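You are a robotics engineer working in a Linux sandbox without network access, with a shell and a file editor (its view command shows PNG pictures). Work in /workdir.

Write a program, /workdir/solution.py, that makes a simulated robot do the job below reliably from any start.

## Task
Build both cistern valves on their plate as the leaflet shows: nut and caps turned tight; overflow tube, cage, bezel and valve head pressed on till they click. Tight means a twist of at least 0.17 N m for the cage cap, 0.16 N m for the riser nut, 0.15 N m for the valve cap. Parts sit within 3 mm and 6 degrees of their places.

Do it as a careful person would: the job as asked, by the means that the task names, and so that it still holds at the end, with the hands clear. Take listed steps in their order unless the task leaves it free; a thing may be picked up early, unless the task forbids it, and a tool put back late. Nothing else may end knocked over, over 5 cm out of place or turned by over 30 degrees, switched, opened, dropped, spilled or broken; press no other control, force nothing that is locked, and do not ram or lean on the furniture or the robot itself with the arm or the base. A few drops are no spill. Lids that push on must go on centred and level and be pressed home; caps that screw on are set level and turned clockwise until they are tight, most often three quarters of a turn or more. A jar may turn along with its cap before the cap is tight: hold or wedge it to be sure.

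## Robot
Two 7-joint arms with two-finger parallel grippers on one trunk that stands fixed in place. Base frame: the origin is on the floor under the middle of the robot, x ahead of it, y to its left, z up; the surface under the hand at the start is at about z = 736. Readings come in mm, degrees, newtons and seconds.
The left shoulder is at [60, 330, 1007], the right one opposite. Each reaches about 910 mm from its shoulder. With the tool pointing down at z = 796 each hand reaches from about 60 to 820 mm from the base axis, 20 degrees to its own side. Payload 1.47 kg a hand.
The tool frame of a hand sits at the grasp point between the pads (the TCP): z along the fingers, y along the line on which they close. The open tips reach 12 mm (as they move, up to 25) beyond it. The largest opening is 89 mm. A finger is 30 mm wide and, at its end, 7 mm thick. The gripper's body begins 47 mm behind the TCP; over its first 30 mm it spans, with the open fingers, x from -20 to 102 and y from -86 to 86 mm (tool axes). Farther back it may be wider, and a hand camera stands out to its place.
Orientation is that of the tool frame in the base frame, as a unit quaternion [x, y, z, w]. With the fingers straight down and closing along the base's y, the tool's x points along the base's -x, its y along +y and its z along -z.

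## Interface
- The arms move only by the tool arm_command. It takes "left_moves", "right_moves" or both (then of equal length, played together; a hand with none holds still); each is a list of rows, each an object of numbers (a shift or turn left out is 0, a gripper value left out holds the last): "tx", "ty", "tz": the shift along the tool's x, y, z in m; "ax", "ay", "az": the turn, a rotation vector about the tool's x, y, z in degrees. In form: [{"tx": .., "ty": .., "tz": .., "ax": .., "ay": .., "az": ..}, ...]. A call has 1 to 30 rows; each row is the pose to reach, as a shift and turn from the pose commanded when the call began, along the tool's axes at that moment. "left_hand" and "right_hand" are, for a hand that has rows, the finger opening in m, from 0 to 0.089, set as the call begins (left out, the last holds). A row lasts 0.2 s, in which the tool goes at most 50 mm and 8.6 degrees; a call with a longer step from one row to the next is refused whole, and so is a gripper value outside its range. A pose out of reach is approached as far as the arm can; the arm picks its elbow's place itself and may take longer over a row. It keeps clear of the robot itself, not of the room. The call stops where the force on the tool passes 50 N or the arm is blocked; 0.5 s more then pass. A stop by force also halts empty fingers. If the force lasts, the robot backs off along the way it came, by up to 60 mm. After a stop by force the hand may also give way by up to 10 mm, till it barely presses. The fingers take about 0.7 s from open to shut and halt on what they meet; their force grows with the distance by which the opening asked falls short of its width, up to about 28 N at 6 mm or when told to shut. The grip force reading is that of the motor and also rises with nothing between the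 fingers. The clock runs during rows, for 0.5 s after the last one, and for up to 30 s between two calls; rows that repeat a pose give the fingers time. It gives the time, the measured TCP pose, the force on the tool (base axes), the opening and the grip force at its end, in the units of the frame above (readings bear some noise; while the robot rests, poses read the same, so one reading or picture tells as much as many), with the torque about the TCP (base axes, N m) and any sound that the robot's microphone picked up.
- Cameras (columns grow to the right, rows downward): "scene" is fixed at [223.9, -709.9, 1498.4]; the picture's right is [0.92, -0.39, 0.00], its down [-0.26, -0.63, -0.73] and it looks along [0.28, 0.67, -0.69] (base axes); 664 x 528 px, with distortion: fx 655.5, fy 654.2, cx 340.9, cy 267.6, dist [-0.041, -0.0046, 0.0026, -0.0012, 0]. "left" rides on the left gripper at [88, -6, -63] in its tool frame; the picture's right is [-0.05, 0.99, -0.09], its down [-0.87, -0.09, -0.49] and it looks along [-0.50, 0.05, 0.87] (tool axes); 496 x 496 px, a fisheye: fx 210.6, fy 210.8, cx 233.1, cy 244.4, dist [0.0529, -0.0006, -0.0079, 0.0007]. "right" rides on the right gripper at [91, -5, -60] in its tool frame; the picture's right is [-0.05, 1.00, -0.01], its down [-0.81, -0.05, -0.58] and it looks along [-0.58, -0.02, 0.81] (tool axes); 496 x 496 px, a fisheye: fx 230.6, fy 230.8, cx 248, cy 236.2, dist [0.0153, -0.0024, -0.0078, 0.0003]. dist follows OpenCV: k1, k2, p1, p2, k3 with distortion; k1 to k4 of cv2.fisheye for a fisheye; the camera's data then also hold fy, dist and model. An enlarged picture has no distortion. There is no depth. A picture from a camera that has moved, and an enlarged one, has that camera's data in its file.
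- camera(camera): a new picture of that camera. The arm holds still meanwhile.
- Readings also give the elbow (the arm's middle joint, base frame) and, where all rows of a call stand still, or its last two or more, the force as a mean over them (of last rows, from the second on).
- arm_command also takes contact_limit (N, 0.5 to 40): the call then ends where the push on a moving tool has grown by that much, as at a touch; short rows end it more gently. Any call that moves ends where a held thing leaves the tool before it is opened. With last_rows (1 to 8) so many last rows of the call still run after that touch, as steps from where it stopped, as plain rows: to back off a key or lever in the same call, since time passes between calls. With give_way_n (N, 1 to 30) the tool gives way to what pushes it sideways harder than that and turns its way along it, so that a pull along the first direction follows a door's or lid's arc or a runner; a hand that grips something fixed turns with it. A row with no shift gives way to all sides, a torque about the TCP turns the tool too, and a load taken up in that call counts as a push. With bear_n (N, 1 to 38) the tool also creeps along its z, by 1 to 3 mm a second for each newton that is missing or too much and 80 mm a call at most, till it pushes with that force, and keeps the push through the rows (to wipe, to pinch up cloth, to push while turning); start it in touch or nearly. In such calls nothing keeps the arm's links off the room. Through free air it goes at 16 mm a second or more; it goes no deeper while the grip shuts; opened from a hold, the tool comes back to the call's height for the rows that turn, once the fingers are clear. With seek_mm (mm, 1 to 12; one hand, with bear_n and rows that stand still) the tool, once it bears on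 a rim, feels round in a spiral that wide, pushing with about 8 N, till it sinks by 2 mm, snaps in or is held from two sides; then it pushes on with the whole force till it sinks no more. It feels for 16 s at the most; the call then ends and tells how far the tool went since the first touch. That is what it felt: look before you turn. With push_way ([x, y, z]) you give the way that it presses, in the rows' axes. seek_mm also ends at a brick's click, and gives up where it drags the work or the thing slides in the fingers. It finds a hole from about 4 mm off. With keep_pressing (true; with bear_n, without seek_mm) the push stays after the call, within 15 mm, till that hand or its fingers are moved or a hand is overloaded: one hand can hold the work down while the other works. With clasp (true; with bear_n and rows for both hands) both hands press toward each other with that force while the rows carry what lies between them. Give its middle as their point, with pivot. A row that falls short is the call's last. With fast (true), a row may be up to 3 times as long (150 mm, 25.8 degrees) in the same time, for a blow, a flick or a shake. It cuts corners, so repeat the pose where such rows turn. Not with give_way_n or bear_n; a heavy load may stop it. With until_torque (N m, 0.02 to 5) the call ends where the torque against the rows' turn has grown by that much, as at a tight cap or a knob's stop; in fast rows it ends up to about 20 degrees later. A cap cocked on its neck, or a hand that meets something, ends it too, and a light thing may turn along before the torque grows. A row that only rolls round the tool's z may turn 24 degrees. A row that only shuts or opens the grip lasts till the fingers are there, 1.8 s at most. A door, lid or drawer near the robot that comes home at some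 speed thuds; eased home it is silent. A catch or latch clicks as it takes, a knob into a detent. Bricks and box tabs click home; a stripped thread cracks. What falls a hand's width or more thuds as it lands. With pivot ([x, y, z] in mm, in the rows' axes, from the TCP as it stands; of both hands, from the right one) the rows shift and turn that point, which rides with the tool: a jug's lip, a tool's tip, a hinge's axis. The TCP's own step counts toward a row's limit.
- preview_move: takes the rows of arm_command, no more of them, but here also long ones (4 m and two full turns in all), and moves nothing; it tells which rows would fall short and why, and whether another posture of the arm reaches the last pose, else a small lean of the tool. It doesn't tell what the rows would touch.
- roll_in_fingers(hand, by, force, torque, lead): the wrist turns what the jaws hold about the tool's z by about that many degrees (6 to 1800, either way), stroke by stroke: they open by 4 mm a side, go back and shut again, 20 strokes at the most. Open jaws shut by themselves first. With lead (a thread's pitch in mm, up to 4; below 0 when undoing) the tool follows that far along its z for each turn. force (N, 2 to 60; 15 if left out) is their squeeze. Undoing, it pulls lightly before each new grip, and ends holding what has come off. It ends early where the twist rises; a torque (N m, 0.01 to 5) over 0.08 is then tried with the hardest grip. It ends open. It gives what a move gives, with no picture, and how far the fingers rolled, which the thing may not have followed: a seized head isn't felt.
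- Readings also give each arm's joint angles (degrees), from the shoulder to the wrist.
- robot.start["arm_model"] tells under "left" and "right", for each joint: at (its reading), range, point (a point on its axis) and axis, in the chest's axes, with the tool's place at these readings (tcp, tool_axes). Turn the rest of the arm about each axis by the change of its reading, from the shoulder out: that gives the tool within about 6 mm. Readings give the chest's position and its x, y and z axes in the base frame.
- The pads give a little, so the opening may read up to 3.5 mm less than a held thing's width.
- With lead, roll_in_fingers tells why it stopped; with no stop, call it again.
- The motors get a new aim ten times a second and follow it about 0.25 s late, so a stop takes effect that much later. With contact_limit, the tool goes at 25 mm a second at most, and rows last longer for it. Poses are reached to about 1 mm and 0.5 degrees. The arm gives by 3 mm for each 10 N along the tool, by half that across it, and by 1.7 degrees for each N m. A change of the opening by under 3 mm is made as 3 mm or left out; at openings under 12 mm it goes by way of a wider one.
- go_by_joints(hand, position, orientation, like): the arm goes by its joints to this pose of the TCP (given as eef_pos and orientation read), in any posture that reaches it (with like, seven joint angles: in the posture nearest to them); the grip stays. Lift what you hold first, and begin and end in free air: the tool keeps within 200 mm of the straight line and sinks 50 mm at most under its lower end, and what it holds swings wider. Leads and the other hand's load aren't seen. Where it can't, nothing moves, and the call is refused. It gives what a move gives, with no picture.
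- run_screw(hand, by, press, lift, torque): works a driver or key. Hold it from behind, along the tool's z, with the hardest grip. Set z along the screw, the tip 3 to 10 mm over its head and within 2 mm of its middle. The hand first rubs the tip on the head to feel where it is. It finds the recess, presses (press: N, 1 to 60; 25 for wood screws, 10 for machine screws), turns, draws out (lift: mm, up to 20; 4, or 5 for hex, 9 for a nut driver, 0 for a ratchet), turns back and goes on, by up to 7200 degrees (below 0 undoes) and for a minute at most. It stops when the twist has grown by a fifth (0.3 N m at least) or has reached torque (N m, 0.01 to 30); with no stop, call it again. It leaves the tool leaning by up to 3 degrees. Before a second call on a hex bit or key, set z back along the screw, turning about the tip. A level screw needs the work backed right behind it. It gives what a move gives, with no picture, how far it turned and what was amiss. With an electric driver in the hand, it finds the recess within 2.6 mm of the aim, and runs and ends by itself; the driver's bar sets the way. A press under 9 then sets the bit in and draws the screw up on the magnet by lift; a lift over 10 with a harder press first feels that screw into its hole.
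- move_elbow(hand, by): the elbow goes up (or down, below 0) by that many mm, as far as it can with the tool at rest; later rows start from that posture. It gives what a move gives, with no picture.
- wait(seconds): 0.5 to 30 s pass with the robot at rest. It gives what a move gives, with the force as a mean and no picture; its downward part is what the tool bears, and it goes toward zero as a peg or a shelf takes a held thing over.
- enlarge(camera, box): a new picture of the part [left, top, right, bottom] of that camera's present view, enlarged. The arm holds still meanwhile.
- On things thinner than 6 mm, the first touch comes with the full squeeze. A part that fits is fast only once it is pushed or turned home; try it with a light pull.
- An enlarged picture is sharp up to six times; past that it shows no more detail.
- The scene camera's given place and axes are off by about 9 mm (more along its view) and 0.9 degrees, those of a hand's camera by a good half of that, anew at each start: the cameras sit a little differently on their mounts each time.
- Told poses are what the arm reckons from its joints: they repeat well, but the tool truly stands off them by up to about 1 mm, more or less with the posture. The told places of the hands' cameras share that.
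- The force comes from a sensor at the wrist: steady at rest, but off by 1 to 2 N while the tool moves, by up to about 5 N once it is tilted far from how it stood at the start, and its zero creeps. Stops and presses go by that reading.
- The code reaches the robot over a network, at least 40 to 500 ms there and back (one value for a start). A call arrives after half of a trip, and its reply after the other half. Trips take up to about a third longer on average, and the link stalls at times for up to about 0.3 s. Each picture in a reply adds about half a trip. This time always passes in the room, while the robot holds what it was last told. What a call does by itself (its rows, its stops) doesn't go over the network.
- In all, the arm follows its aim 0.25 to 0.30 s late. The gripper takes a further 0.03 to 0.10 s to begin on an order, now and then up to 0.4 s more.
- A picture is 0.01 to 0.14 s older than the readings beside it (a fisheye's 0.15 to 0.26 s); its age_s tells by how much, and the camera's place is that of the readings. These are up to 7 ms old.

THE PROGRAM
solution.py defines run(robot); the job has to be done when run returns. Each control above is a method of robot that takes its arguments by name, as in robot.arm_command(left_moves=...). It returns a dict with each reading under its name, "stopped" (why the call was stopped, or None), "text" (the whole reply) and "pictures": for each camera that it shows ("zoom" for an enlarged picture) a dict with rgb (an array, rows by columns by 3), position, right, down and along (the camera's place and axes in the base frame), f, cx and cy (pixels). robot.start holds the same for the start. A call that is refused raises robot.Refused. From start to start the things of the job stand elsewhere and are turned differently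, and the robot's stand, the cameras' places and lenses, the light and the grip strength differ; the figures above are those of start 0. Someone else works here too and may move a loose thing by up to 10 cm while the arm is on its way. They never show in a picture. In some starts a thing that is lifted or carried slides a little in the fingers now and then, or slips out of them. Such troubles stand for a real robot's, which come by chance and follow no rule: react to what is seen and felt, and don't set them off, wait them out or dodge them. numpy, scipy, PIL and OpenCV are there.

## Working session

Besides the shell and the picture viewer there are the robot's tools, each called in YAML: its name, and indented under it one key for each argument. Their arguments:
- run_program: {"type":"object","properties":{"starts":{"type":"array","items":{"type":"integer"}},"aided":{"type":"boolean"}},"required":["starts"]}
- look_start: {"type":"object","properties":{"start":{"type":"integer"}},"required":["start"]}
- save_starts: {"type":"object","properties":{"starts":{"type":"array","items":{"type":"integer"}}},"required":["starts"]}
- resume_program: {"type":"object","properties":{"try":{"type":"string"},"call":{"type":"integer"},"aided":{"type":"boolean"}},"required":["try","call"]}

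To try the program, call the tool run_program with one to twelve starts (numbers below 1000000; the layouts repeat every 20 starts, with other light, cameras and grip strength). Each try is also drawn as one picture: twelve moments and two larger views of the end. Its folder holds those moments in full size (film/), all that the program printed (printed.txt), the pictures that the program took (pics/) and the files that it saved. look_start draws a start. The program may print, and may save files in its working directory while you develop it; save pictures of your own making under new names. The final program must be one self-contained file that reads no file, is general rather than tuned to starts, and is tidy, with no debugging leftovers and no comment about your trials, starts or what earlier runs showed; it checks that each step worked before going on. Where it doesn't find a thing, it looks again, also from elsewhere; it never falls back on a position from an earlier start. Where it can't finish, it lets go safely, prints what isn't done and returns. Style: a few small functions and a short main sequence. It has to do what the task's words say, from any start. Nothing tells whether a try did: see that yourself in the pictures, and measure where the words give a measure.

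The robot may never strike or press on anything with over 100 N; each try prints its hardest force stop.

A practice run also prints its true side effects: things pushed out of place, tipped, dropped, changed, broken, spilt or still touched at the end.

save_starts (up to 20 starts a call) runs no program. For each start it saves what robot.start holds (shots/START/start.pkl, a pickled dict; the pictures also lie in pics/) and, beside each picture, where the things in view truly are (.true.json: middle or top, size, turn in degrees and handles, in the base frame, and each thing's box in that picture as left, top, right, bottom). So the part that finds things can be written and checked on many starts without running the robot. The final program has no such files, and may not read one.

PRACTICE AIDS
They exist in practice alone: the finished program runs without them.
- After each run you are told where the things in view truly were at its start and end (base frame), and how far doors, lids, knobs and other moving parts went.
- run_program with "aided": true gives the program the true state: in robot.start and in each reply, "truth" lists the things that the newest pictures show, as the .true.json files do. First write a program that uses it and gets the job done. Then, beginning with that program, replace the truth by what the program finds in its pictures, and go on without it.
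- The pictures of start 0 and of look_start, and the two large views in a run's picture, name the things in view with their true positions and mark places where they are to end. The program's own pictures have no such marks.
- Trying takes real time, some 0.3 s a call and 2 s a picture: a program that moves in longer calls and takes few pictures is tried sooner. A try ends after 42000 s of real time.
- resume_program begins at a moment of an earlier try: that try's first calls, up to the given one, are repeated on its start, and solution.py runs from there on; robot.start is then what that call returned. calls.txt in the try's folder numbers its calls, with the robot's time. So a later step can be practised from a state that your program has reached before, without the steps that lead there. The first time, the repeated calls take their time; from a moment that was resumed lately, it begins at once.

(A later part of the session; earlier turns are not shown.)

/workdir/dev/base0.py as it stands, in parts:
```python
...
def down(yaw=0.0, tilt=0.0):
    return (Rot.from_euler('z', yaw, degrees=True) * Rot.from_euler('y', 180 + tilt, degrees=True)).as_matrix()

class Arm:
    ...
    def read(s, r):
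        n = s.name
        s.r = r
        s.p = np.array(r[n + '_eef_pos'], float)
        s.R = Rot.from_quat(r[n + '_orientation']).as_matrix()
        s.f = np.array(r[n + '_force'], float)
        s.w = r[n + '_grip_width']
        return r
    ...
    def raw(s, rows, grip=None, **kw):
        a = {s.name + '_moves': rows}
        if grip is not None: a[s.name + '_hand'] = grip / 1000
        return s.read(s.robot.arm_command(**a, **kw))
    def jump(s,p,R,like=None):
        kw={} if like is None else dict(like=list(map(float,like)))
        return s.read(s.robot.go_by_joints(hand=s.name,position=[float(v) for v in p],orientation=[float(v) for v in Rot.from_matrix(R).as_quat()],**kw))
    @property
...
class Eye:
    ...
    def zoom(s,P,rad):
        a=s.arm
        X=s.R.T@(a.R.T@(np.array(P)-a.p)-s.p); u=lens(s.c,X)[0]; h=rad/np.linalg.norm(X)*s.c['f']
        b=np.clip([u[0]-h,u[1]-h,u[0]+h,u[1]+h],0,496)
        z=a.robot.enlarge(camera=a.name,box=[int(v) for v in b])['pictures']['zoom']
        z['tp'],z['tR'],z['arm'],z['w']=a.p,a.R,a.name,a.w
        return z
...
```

run_program:
  starts: [1]
  aided: true

```text
start 1: the program crashed; ended at 19 s after 16 calls; force stops 0; side effects: none; picture: runs/004_start1/film.png
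truly, at the start (base frame, mm): outlet seal middle [369.0, -340.0, 740.0], turned -61.0 degrees; half flush float middle [668.0, -175.0, 744.0], turned 117.0 degrees; float spacer middle [528.0, -521.0, 740.0], turned 84.0 degrees; full flush float middle [597.0, -430.0, 740.0], turned -10.0 degrees; ring button middle [438.0, 221.0, 743.0], turned 143.0 degrees; centre button middle [321.0, -424.0, 744.0], turned 123.0 degrees; cone washer middle [548.0, 130.0, 735.0], turned 42.0 degrees; grit filter middle [707.0, 114.0, 742.0], turned -158.0 degrees; riser pipe middle [472.0, -191.0, 776.0], turned 167.0 degrees; float stop middle [663.0, -92.0, 738.0], turned 174.0 degrees; fill float middle [424.0, 132.0, 751.0], turned -77.0 degrees; diaphragm middle [607.0, -87.0, 739.0], turned 87.0 degrees; overflow tube middle [332.0, 98.0, 748.0], turned 176.0 degrees; valve cage middle [777.0, 219.0, 764.0], turned -137.0 degrees; cage cap middle [385.0, 331.0, 743.0], turned 14.0 degrees; button bezel middle [399.0, -74.0, 745.0], turned 24.0 degrees
truly, at the end (base frame, mm): outlet seal middle [369.0, -340.0, 740.0], turned -61.0 degrees; half flush float middle [668.0, -175.0, 744.0], turned 117.0 degrees; float spacer middle [528.0, -521.0, 740.0], turned 84.0 degrees; full flush float middle [597.0, -430.0, 740.0], turned -10.0 degrees; ring button middle [438.0, 221.0, 743.0], turned 143.0 degrees; centre button middle [321.0, -424.0, 744.0], turned 123.0 degrees; cone washer middle [548.0, 130.0, 735.0], turned 42.0 degrees; grit filter middle [707.0, 114.0, 742.0], turned -158.0 degrees; riser pipe middle [472.0, -191.0, 776.0], turned 167.0 degrees; float stop middle [663.0, -92.0, 738.0], turned 174.0 degrees; fill float middle [424.0, 132.0, 751.0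], turned -77.0 degrees; diaphragm middle [607.0, -87.0, 739.0], turned 87.0 degrees; overflow tube middle [332.0, 98.0, 748.0], turned 176.0 degrees; valve cage middle [777.0, 219.0, 764.0], turned -137.0 degrees; cage cap middle [385.0, 331.0, 743.0], turned 14.0 degrees; button bezel middle [399.0, -74.0, 745.0], turned 24.0 degrees
[-16.5, -86.8, 17.2, 174.6, -129.8, -2.2, 10.7] [ 370.3  316.5 1096.2] [ 370.71861987  316.06526429 1096.71641075]
89 88.8 0.0 [-0.21861987 -0.06526429 -0.11641075]
70 70.0 0.1 [0.68138013 0.03473571 0.28358925]
50 49.9 0.1 [ 0.08138013 -0.36526429  0.68358925]
35 34.8 0.0 [-0.11861987 -0.36526429 -0.11641075]
20 19.9 0.1 [-0.11861987 -0.36526429 -0.11641075]
0 0.0 22.8 [-0.41861987  0.83473571 -0.31641075]
Traceback (most recent call last):
  File "solution.py", line 97, in run
    zz=zoom_scene(robot,c,P-z*120,190); zz.update(tp=L.p,tR=L.R,w=L.w); out.append(zz)
  File "solution.py", line 64, in zoom_scene
    return robot.enlarge(camera='scene',box=[int(u[0]-h*1.25),int(u[1]-h),int(u[0]+h*1.25),int(u[1]+h)])['pictures']['zoom']
           ~~~~~~~~~~~~~^^^^^^^^^^^^^^^^^^^^^^^^^^^^^^^^^^^^^^^^^^^^^^^^^^^^^^^^^^^^^^^^^^^^^^^^^^^^^^^^
Refused: 703 is not a number from 0 to 664
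```

```bash
cd /workdir; for f in dev/base0.py solution.py; do python3 - $f <<'EOF'
import sys
s=open(sys.argv[1]).read()
s=s.replace("box=[int(u[0]-h*1.25),int(u[1]-h),int(u[0]+h*1.25),int(u[1]+h)]","box=[max(0,int(u[0]-h*1.25)),max(0,int(u[1]-h)),min(664,int(u[0]+h*1.25)),min(528,int(u[1]+h))]")
open(sys.argv[1],'w').write(s)
EOF
done
```

```text
(no output)
```

run_program:
  starts: [1]
  aided: true

```text
start 1: the program ran to its end; ended at 44 s after 41 calls; force stops 0; side effects: none; picture: runs/005_start1/film.png
truly, at the start (base frame, mm): outlet seal middle [369.0, -340.0, 740.0], turned -61.0 degrees; half flush float middle [668.0, -175.0, 744.0], turned 117.0 degrees; float spacer middle [528.0, -521.0, 740.0], turned 84.0 degrees; full flush float middle [597.0, -430.0, 740.0], turned -10.0 degrees; ring button middle [438.0, 221.0, 743.0], turned 143.0 degrees; centre button middle [321.0, -424.0, 744.0], turned 123.0 degrees; cone washer middle [548.0, 130.0, 735.0], turned 42.0 degrees; grit filter middle [707.0, 114.0, 742.0], turned -158.0 degrees; riser pipe middle [472.0, -191.0, 776.0], turned 167.0 degrees; float stop middle [663.0, -92.0, 738.0], turned 174.0 degrees; fill float middle [424.0, 132.0, 751.0], turned -77.0 degrees; diaphragm middle [607.0, -87.0, 739.0], turned 87.0 degrees; overflow tube middle [332.0, 98.0, 748.0], turned 176.0 degrees; valve cage middle [777.0, 219.0, 764.0], turned -137.0 degrees; cage cap middle [385.0, 331.0, 743.0], turned 14.0 degrees; button bezel middle [399.0, -74.0, 745.0], turned 24.0 degrees
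truly, at the end (base frame, mm): outlet seal middle [369.0, -340.0, 740.0], turned -61.0 degrees; half flush float middle [668.0, -175.0, 744.0], turned 117.0 degrees; float spacer middle [528.0, -521.0, 740.0], turned 84.0 degrees; full flush float middle [597.0, -430.0, 740.0], turned -10.0 degrees; ring button middle [438.0, 221.0, 743.0], turned 143.0 degrees; centre button middle [321.0, -424.0, 744.0], turned 123.0 degrees; cone washer middle [548.0, 130.0, 735.0], turned 42.0 degrees; grit filter middle [707.0, 114.0, 742.0], turned -158.0 degrees; riser pipe middle [472.0, -191.0, 776.0], turned 167.0 degrees; float stop middle [663.0, -92.0, 738.0], turned 174.0 degrees; fill float middle [424.0, 132.0, 751.0], turned -77.0 degrees; diaphragm middle [607.0, -87.0, 739.0], turned 87.0 degrees; overflow tube middle [332.0, 98.0, 748.0], turned 176.0 degrees; valve cage middle [777.0, 219.0, 764.0], turned -137.0 degrees; cage cap middle [385.0, 331.0, 743.0], turned 14.0 degrees; button bezel middle [399.0, -74.0, 745.0], turned 24.0 degrees
4 1097. ] [ 370.71861987  316.06526429 1096.71641075]
89 88.8 0.1 [ 0.98138013 -0.36526429 -0.81641075]
70 70.0 0.1 [-0.11861987  0.33473571  0.48358925]
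50 49.9 0.0 [-0.11861987  0.33473571  0.48358925]
35 34.8 0.1 [-0.01861987 -0.76526429 -0.51641075]
20 19.9 0.1 [-0.21861987 -0.06526429  0.08358925]
0 0.0 22.1 [-0.21861987 -0.06526429  0.08358925]
[-14.9, -87.0, 13.5, 176.2, -124.2, -0.9, 91.3]
it found no way there; nothing moved
it found no way there; nothing moved
[18.9, 2.2, 3.4, 117.3, -0.1, 60.7, -7.7]
corr [ 0.3  0.2 -0.2] [ 0.3  -0.2  -0.02] [ 0.   0.2 -0.7] [22.0, 9.3, 5.9, 117.1, -1.5, 53.6, -1.2]
corr [ 0.1  0.7 -0.4] [-0.41  0.23 -0.02] [ 0.2 -0.1 -0.5] [21.6, 9.3, 5.9, 117.2, -0.5, 53.5, -2.2]
corr [-0.5 -0.6  0.7] [ 0.22 -0.06 -0.02] [-0.4 -0.1 -0.2] [22.0, 9.2, 6.0, 117.2, -1.4, 53.6, -1.2]
corr [ 0.7 -0.2 -0.4] [ 0.22 -0.06 -0.02] [-0.2 -0.1 -0.4] [22.0, 9.4, 6.0, 117.1, -1.4, 53.5, -1.3]
[0.3, 0, 0] [ 0.6 -0.3 -0.3] [ 0.22 -0.06 -0.02] [-0.1 -0.1 -0.4] 32.0 [22.0, 9.4, 6.0, 117.1, -1.4, 53.5, -1.3]
[0.3, 0, 0] [ 1.4  0.1 -0.4] [ 0.22 -0.06 -0.02] [ 0.3  0.  -0.2] 32.9 [21.9, 9.5, 5.9, 116.9, -1.5, 53.6, -1.4]
[0.3, 0, 0] [ 1.4  0.  -0.3] [ 0.22 -0.06 -0.02] [ 0.  -0.1 -0.3] 33.8 [21.9, 9.5, 5.9, 116.9, -1.5, 53.6, -1.3]
[-0.3, 0, 0] [ 1.4  0.  -0.3] [ 0.22 -0.06 -0.02] [ 0.  -0.1 -0.1] 34.7 [21.9, 9.5, 5.9, 116.9, -1.5, 53.6, -1.3]
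[-0.3, 0, 0] [ 0.5 -0.6 -0.2] [ 0.22 -0.06 -0.02] [ 0.  -0.2 -0.2] 35.6 [22.0, 9.4, 6.0, 117.1, -1.4, 53.5, -1.3]
[-0.3, 0, 0] [ 0.6 -0.4 -0.3] [ 0.22 -0.06 -0.02] [0.2 0.  0. ] 36.5 [21.9, 9.4, 6.0, 117.1, -1.4, 53.5, -1.3]
[0, 0.5, 0] [ 0.4  1.1 -0.4] [ 0.22 -0.06 -0.02] [ 0.1 -0.2  0. ] 37.4 [21.9, 9.3, 5.9, 117.3, -1.4, 53.5, -1.4]
[0, 0.5, 0] [ 0.4  0.9 -0.4] [ 0.22 -0.06 -0.02] [ 0.  -0.2 -0.1] 38.3 [21.9, 9.3, 5.9, 117.3, -1.4, 53.5, -1.4]
[0, -0.5, 0] [ 0.4  0.9 -0.4] [ 0.22 -0.06 -0.02] [ 0.  -0.1 -0.1] 39.2 [21.9, 9.3, 5.9, 117.3, -1.4, 53.5, -1.4]
[0, -0.5, 0] [ 0.5 -0.1 -0.6] [ 0.22 -0.06 -0.02] [ 0.1 -0.1 -0.1] 40.1 [21.9, 9.4, 6.0, 117.1, -1.4, 53.5, -1.3]
[0, 0, 20] [-0.1  0.3 19.5] [ 0.22 -0.06 -0.02] [-0.1  0.3  0.3] 40.9 [21.8, 7.8, 6.0, 115.7, -1.2, 56.5, -1.5]
[0, 0, 20] [ 0.4  0.6 39.7] [ 0.08 -0.14 -0.02] [-0.1 -0.1 -0.2] 41.8 [21.7, 6.6, 6.1, 113.7, -1.0, 59.7, -1.7]
[0, 0, -20] [-0.1  0.5 19.9] [ 0.22 -0.06 -0.02] [-0.4 -0.3  0.1] 42.7 [21.7, 7.8, 6.1, 115.6, -1.2, 56.7, -1.5]
[0, 0, -20] [0.1 0.5 0. ] [ 0.22 -0.06 -0.02] [-0.4 -0.3 -0.2] 43.6 [21.7, 9.2, 6.1, 117.3, -1.5, 53.5, -1.3]
```

```bash
cd /workdir; cat > dev/view.py <<'EOF'
import numpy as np, cv2, pickle
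def axes(c): return np.array([c['right'],c['down'],c['along']]).T
def rect(c,O,U,V,ur,vr,k=4,grid=10,lab=True):
    us=np.arange(ur[0],ur[1],1/k); vs=np.arange(vr[0],vr[1],1/k)
    uu,vv=np.meshgrid(us,vs)
    X=(O+uu[...,None]*U+vv[...,None]*V-c['position'])@axes(c)
    im=cv2.remap(c['rgb'],(X[...,0]/X[...,2]*c['f']+c['cx']-.5).astype('f'),(X[...,1]/X[...,2]*c['f']+c['cy']-.5).astype('f'),cv2.INTER_CUBIC)
    im=(255*(im/255.)**.7).astype('u1')[...,::-1].copy()
    ov=im.copy()
    if grid:
      for u in range(int(np.ceil(ur[0]/grid))*grid,int(ur[1]),grid):
        x=int(round((u-ur[0])*k)); cv2.line(ov,(x,0),(x,9999),(0,255,255) if u else (0,0,255)); cv2.putText(im,str(u),(x+1,10),0,.35,(0,0,0));cv2.putText(ov,str(u),(x+1,10),0,.35,(0,0,0))
      for v in range(int(np.ceil(vr[0]/grid))*grid,int(vr[1]),grid):
        y=int(round((v-vr[0])*k)); cv2.line(ov,(0,y),(9999,y),(0,255,255) if v else (0,0,255)); cv2.putText(im,str(v),(0,y-1),0,.35,(0,0,0));cv2.putText(ov,str(v),(0,y-1),0,.35,(0,0,0))
    return cv2.addWeighted(im,.7,ov,.3,0)
def tile(ims,cols):
    h=max(i.shape[0] for i in ims);w=max(i.shape[1] for i in ims)
    M=np.zeros((h*((len(ims)+cols-1)//cols),w*cols,3),'u1')
    for k,i in enumerate(ims): M[(k//cols)*h:(k//cols)*h+i.shape[0],(k%cols)*w:(k%cols)*w+i.shape[1]]=i
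    return M
EOF
cd dev; python3 -c "
from view import *
o=pickle.load(open('../runs/005_start1/grip.pkl','rb'))
print(len(o))
ims=[rect(c,c['tp']-15*c['tR'][:,0],c['tR'][:,1],c['tR'][:,2],(-95,95),(-110,40),k=3.5) for c in o[:6]]
cv2.imwrite('/tmp/a.png',tile(ims,2))
c=o[6]
ims=[rect(c,c['tp'],c['tR'][:,1],c['tR'][:,2],(-120,120),(-300,40),k=2.5,grid=20)]
c=o[8]
ims+=[rect(c,c['tp'],c['tR'][:,0],c['tR'][:,2],(-120,160),(-300,40),k=2.5,grid=20)]
cv2.imwrite('/tmp/b.png',tile(ims,2))
"
```

```text
9
```

View /tmp/a.png

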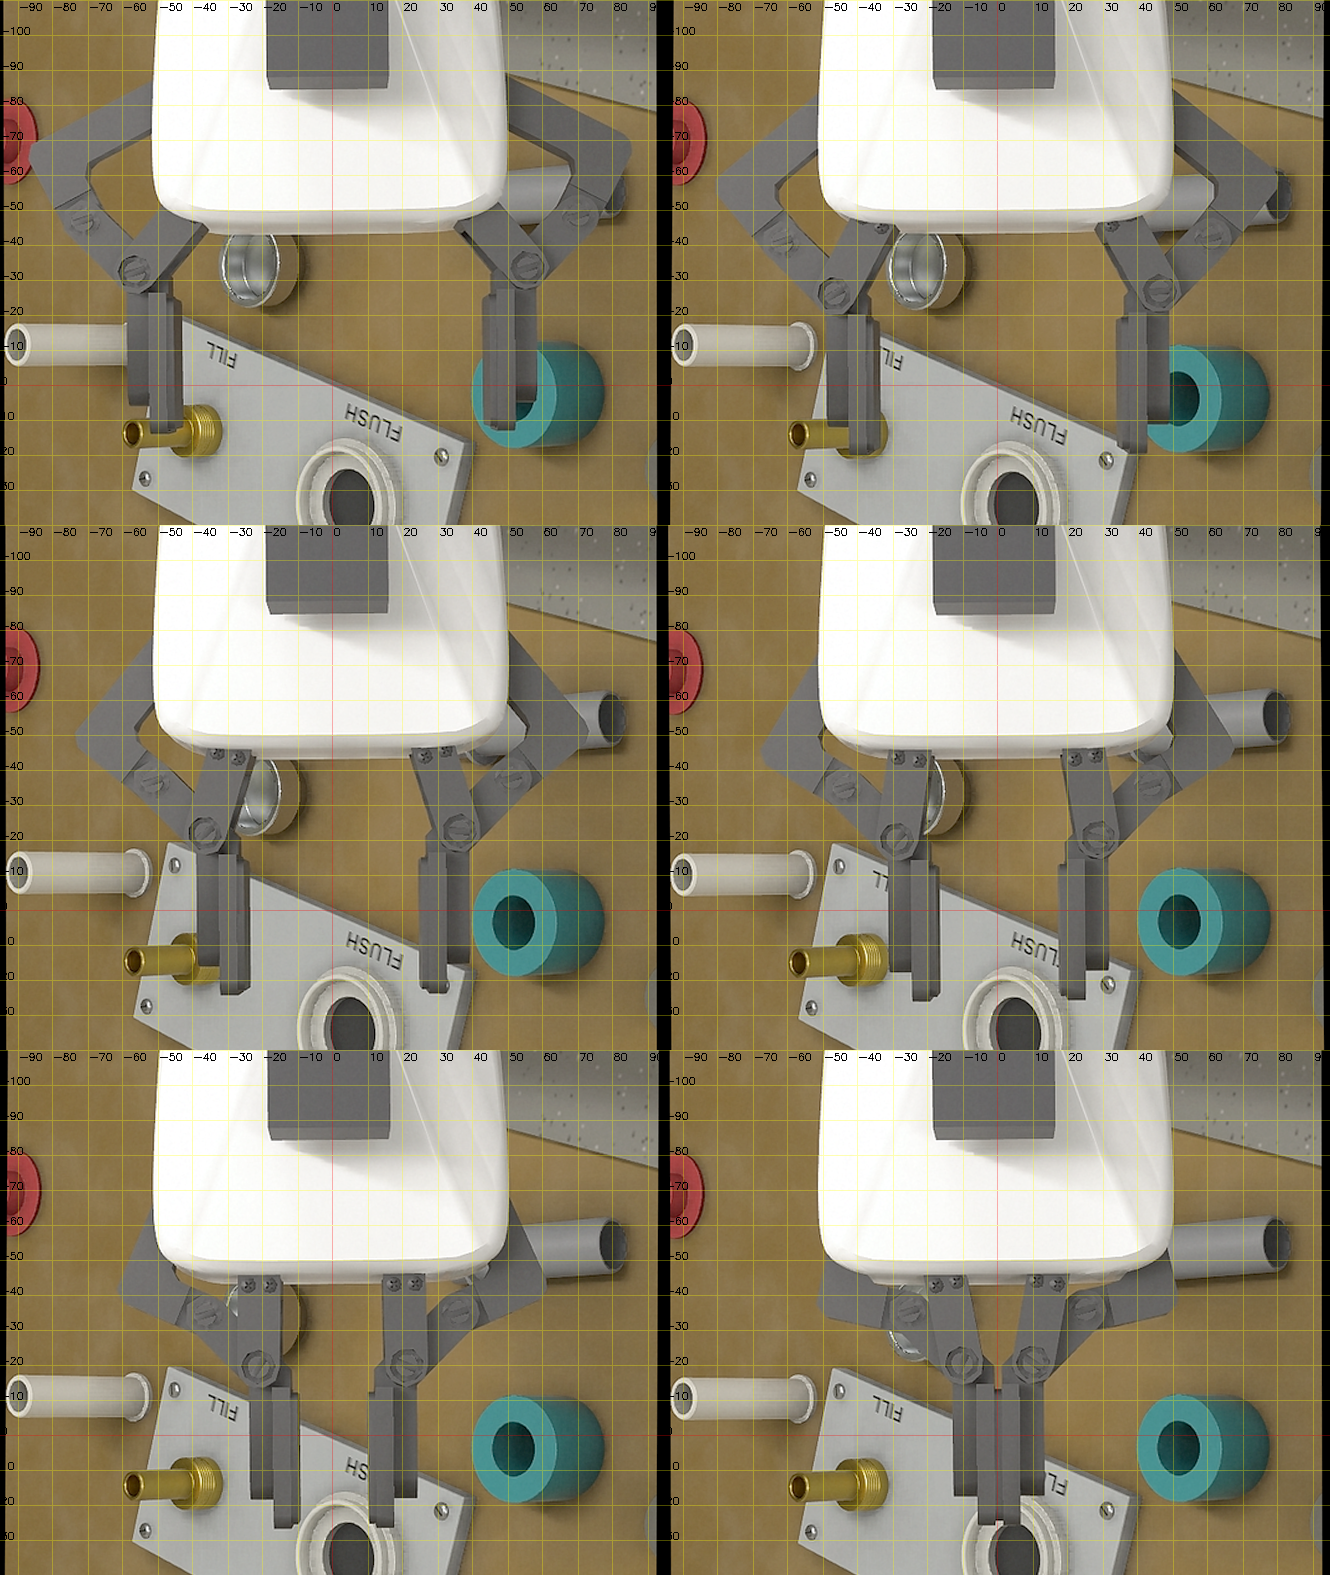

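View /tmp/b.png

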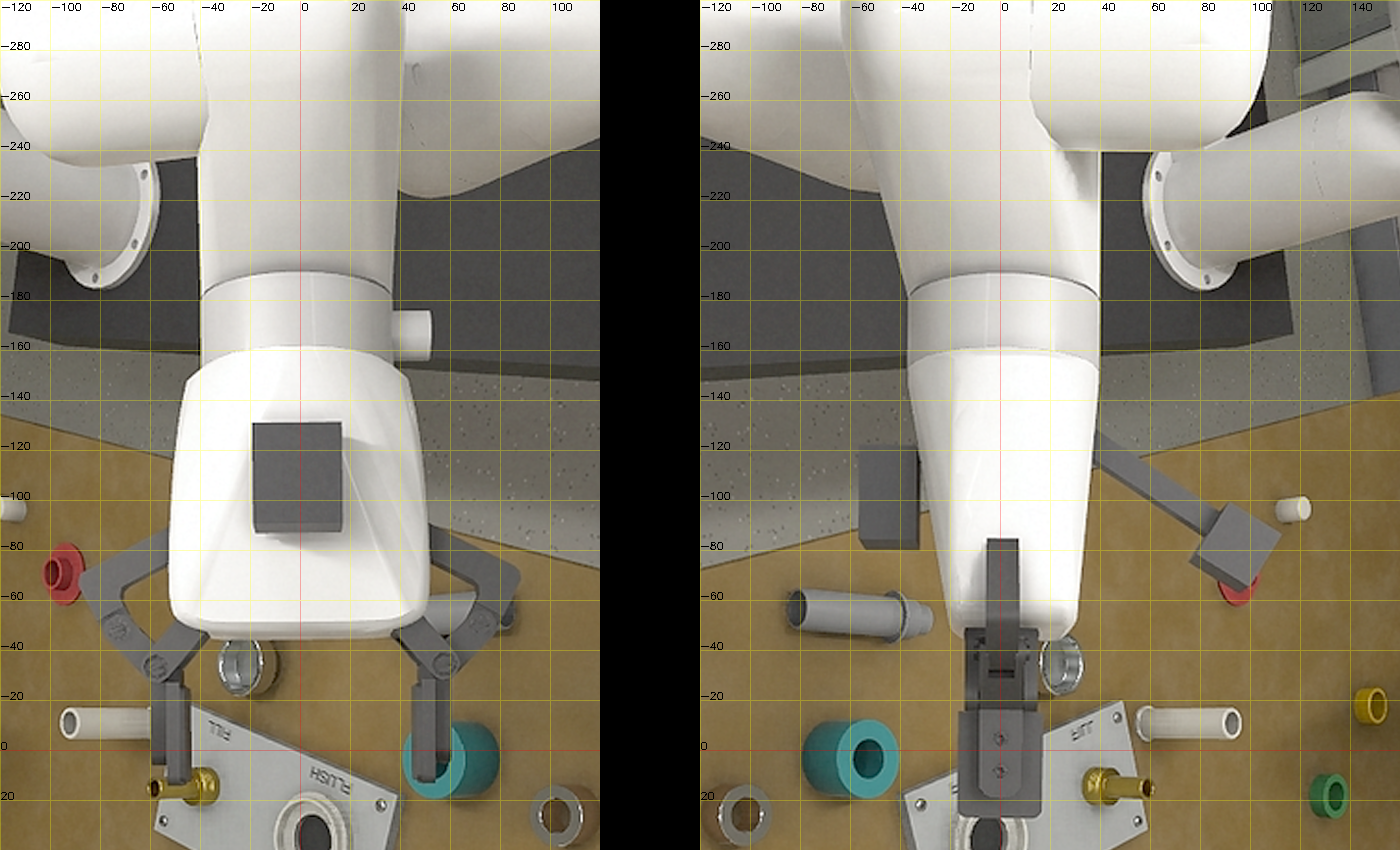

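```bash
cd /workdir; python3 - <<'EOF'
import json,numpy as np
def bp(f,u,v,z):
    c=json.load(open(f)); d=np.array(c['right'])*(u-c['cx'])/c['f']+np.array(c['down'])*(v-c['cy'])/c['f']+np.array(c['along'])
    p=np.array(c['position']); return (p+d*(z-p[2])/d[2]).round()
f='runs/003_start1/pics/009_zoom.json'
print('nut',bp(f,1213-992,1401-992,755),'cap',bp(f,1260-992,1448-992,747),'pad',bp(f,1125-992,1431-992,738),'ring',bp(f,1117-992,1326-992,754))
f='runs/003_start1/pics/007_zoom.json'
print('head',bp(f,137,1405-992,760))
f='runs/003_start1/pics/003_zoom.json'
print('seat',bp(f,1127-992,248,750),'inlet',bp(f,1085-992,249,745))
EOF
```

```text
nut [530. 319. 755.] cap [615. 381. 747.] pad [593. 186. 738.] ring [435. 219. 754.]
head [333. -42. 760.]
seat [505.  21. 750.] inlet [ 510. -114.  745.]
```

```bash
cd /workdir; cat >> dev/base0.py <<'EOF'
SH={'left':np.array([60,330.]),'right':np.array([60,-330.])}
def ori(phi,lean=(0,0)):
    """camera side at azimuth phi; lean = rotation vector (deg) about base x,y"""
    return Rot.from_rotvec([lean[0],lean[1],0],degrees=True).as_matrix()@down(phi+180)
def az(a,p): d=np.array(p[:2])-SH[a.name]; return np.degrees(np.arctan2(d[1],d[0]))
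def split(a,p,R):
    z=R[:,2]; ax=np.cross([0,0,-1.],z); s=np.linalg.norm(ax)
    lean=ax/max(s,1e-9)*np.degrees(np.arctan2(s,-z[2]))
    x=Rot.from_rotvec(-lean,degrees=True).apply(R[:,0]); phi=np.degrees(np.arctan2(x[1],x[0]))
    return az(a,p)+(phi-az(a,p)+180)%360-180,lean[:2]
def glide(a,p=None,R=None,grip=None,**kw):
    p=a.p if p is None else np.array(p,float); R=a.R if R is None else R
    f0,l0=split(a,a.p,a.R); f1,l1=split(a,p,R); p0=a.p
    n=max(1,int(np.ceil(max(np.linalg.norm(p-p0)/45,(abs(f1-f0)+np.linalg.norm(l1-l0))/7.8))))
    W=[(p0+(p-p0)*k/n,ori(f0+(f1-f0)*k/n,l0+(l1-l0)*k/n)) for k in range(1,n+1)]
    for i in range(0,n,20):
        rows=[dict(zip(('tx','ty','tz','ax','ay','az'),map(float,[*(a.R.T@(q-a.p)/1000),*Rot.from_matrix(a.R.T@Q).as_rotvec(degrees=True)]))) for q,Q in W[i:i+20]]
        r=a.raw(rows+[rows[-1]],grip,**kw)
        if r['stopped']: print('STOP',r['stopped']); break
    if np.linalg.norm(a.p-p)>3: print('short',a.name,p,a.p,a.q)
    return r
def reach(w): return 12+np.sqrt(55**2-(35.465-(88.9-w)/2)**2)-42.04
def hor(deg): return np.array([np.cos(np.radians(deg)),np.sin(np.radians(deg)),0])
UP=np.array([0,0,1.])
EOF
cat dev/base0.py - > solution.py <<'EOF'
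def run(robot):
    L,R=Arm(robot,'left'),Arm(robot,'right')
    T={t['name']:(np.array(t['centre']),t['size']) for t in robot.start['truth']}
    T['riser nut']=(np.array([532,321,743.]),[40,40,24]);T['valve cap']=(np.array([617,383,739.]),[42,42,16])
    T['valve head']=(np.array([335,-40,745.]),[36,36,29]);T['pad']=(np.array([595,188,735.]),[70,70,8])
    seat,inlet=np.array([508,23,748.]),np.array([513,-110,760.])
    out=[]
    glide(R,[350,-400,1000],ori(-120)); 
    for a,sg in ((L,1),(R,-1)):
        e=Eye(a); C=(seat+inlet)/2; a0=az(a,C)
        for dphi,off,h,tilt in [(150,0,130,0),(90,0,130,0),(0,0,130,0),(-90,0,130,0),(-150,0,130,0),(-150,80,130,0),(-150,0,260,0),(-90,80,260,0),(-90,-20,130,25),(-30,80,130,0),(60,130,130,-25),(90,0,260,0),(150,-20,130,25),(150,80,130,0)]:
            phi=a0+dphi*sg; F=ori(phi,hor(phi+90)*tilt)
            glide(a,C-hor(phi)*off+UP*h,F)
            for n,P,rad in (('seat',seat,55),('inlet',inlet,42)):
                z=e.zoom(P,rad); z['name']=n; z['q']=a.q; out.append(z)
        z=e.zoom(C,130); z['name']='plate'; out.append(z)
        for n,(c,s) in sorted(T.items(),key=lambda t:t[1][0][1]*sg):
            if (c[1]>0)!=(sg>0): continue
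            a0=az(a,c)
            for dphi,off,h in ((150,80,130),(150,-50,130),(90,-30,130)):
                phi=a0+dphi*sg; p=c-hor(phi)*off; p[2]=731+h; p[0]=min(p[0],660)
                glide(a,p,ori(phi))
                z=e.zoom(c,np.hypot(s[0],s[2])/2+12); z['name']=n; z['q']=a.q; out.append(z)
        glide(a,[350,400*sg,1000],ori(120*sg))
    pickle.dump(out,open('views.pkl','wb'))
EOF
```

```text
(no output)
```

run_program:
  starts: [1]
  aided: true

```text
start 1: the program ran to its end; ended at 254 s after 213 calls; force stops 0; side effects: none; picture: runs/006_start1/film.png
truly, at the start (base frame, mm): outlet seal middle [369.0, -340.0, 740.0], turned -61.0 degrees; half flush float middle [668.0, -175.0, 744.0], turned 117.0 degrees; float spacer middle [528.0, -521.0, 740.0], turned 84.0 degrees; full flush float middle [597.0, -430.0, 740.0], turned -10.0 degrees; ring button middle [438.0, 221.0, 743.0], turned 143.0 degrees; centre button middle [321.0, -424.0, 744.0], turned 123.0 degrees; cone washer middle [548.0, 130.0, 735.0], turned 42.0 degrees; grit filter middle [707.0, 114.0, 742.0], turned -158.0 degrees; riser pipe middle [472.0, -191.0, 776.0], turned 167.0 degrees; float stop middle [663.0, -92.0, 738.0], turned 174.0 degrees; fill float middle [424.0, 132.0, 751.0], turned -77.0 degrees; diaphragm middle [607.0, -87.0, 739.0], turned 87.0 degrees; overflow tube middle [332.0, 98.0, 748.0], turned 176.0 degrees; valve cage middle [777.0, 219.0, 764.0], turned -137.0 degrees; cage cap middle [385.0, 331.0, 743.0], turned 14.0 degrees; button bezel middle [399.0, -74.0, 745.0], turned 24.0 degrees
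truly, at the end (base frame, mm): outlet seal middle [369.0, -340.0, 740.0], turned -61.0 degrees; half flush float middle [668.0, -175.0, 744.0], turned 117.0 degrees; float spacer middle [528.0, -521.0, 740.0], turned 84.0 degrees; full flush float middle [597.0, -430.0, 740.0], turned -10.0 degrees; ring button middle [438.0, 221.0, 743.0], turned 143.0 degrees; centre button middle [321.0, -424.0, 744.0], turned 123.0 degrees; cone washer middle [548.0, 130.0, 735.0], turned 42.0 degrees; grit filter middle [707.0, 114.0, 742.0], turned -158.0 degrees; riser pipe middle [472.0, -191.0, 776.0], turned 167.0 degrees; float stop middle [663.0, -92.0, 738.0], turned 174.0 degrees; fill float middle [424.0, 132.0, 751.0], turned -77.0 degrees; diaphragm middle [607.0, -87.0, 739.0], turned 87.0 degrees; overflow tube middle [332.0, 98.0, 748.0], turned 176.0 degrees; valve cage middle [777.0, 219.0, 764.0], turned -137.0 degrees; cage cap middle [385.0, 331.0, 743.0], turned 14.0 degrees; button bezel middle [399.0, -74.0, 745.0], turned 24.0 degrees
```

```bash
cd /workdir/dev; df -h /workdir | tail -1; python3 -c "
from view import *
o=pickle.load(open('../runs/006_start1/views.pkl','rb'))
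print([(i,c['name'],c['f']) for i,c in enumerate(o) if i%3==0])
sel=[0,1,10,11,20,21,28]+[i for i,c in enumerate(o) if c['name']=='pad'][:2]
cv2.imwrite('/tmp/a.png',tile([o[i]['rgb'][...,::-1] for i in sel],3))
sel=[i for i,c in enumerate(o) if c['name'] in ('valve cage','overflow tube','valve head')]
cv2.imwrite('/tmp/b.png',tile([o[i]['rgb'][...,::-1] for i in sel],3))
"
```

```text
/dev/vda        252G  1.6G   80G   2% /
[(0, 'seat', 726.4), (3, 'inlet', 1271.9), (6, 'seat', 1007.9), (9, 'inlet', 1234.4), (12, 'seat', 1345.9), (15, 'inlet', 1273.7), (18, 'seat', 888.7), (21, 'inlet', 1138.5), (24, 'seat', 479.7), (27, 'inlet', 1132.6), (30, 'overflow tube', 749.9), (33, 'grit filter', 1850.3), (36, 'cone washer', 1850.3), (39, 'fill float', 1164.1), (42, 'pad', 1176.6), (45, 'valve cage', 551.0), (48, 'ring button', 1561.1), (51, 'riser nut', 1528.5), (54, 'cage cap', 1356.3), (57, 'valve cap', 1589.4), (60, 'inlet', 843.5), (63, 'seat', 727.6), (66, 'inlet', 1327.6), (69, 'seat', 587.5), (72, 'inlet', 1667.7), (75, 'seat', 441.2), (78, 'inlet', 1095.9), (81, 'seat', 1539.2), (84, 'inlet', 552.4), (87, 'plate', 115.6), (90, 'valve head', 1482.1), (93, 'button bezel', 1315.7), (96, 'diaphragm', 1850.3), (99, 'float stop', 1768.4), (102, 'half flush float', 1408.5), (105, 'riser pipe', 722.8), (108, 'outlet seal', 1281.2), (111, 'centre button', 1842.6), (114, 'full flush float', 1544.6), (117, 'float spacer', 1706.6)]
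```

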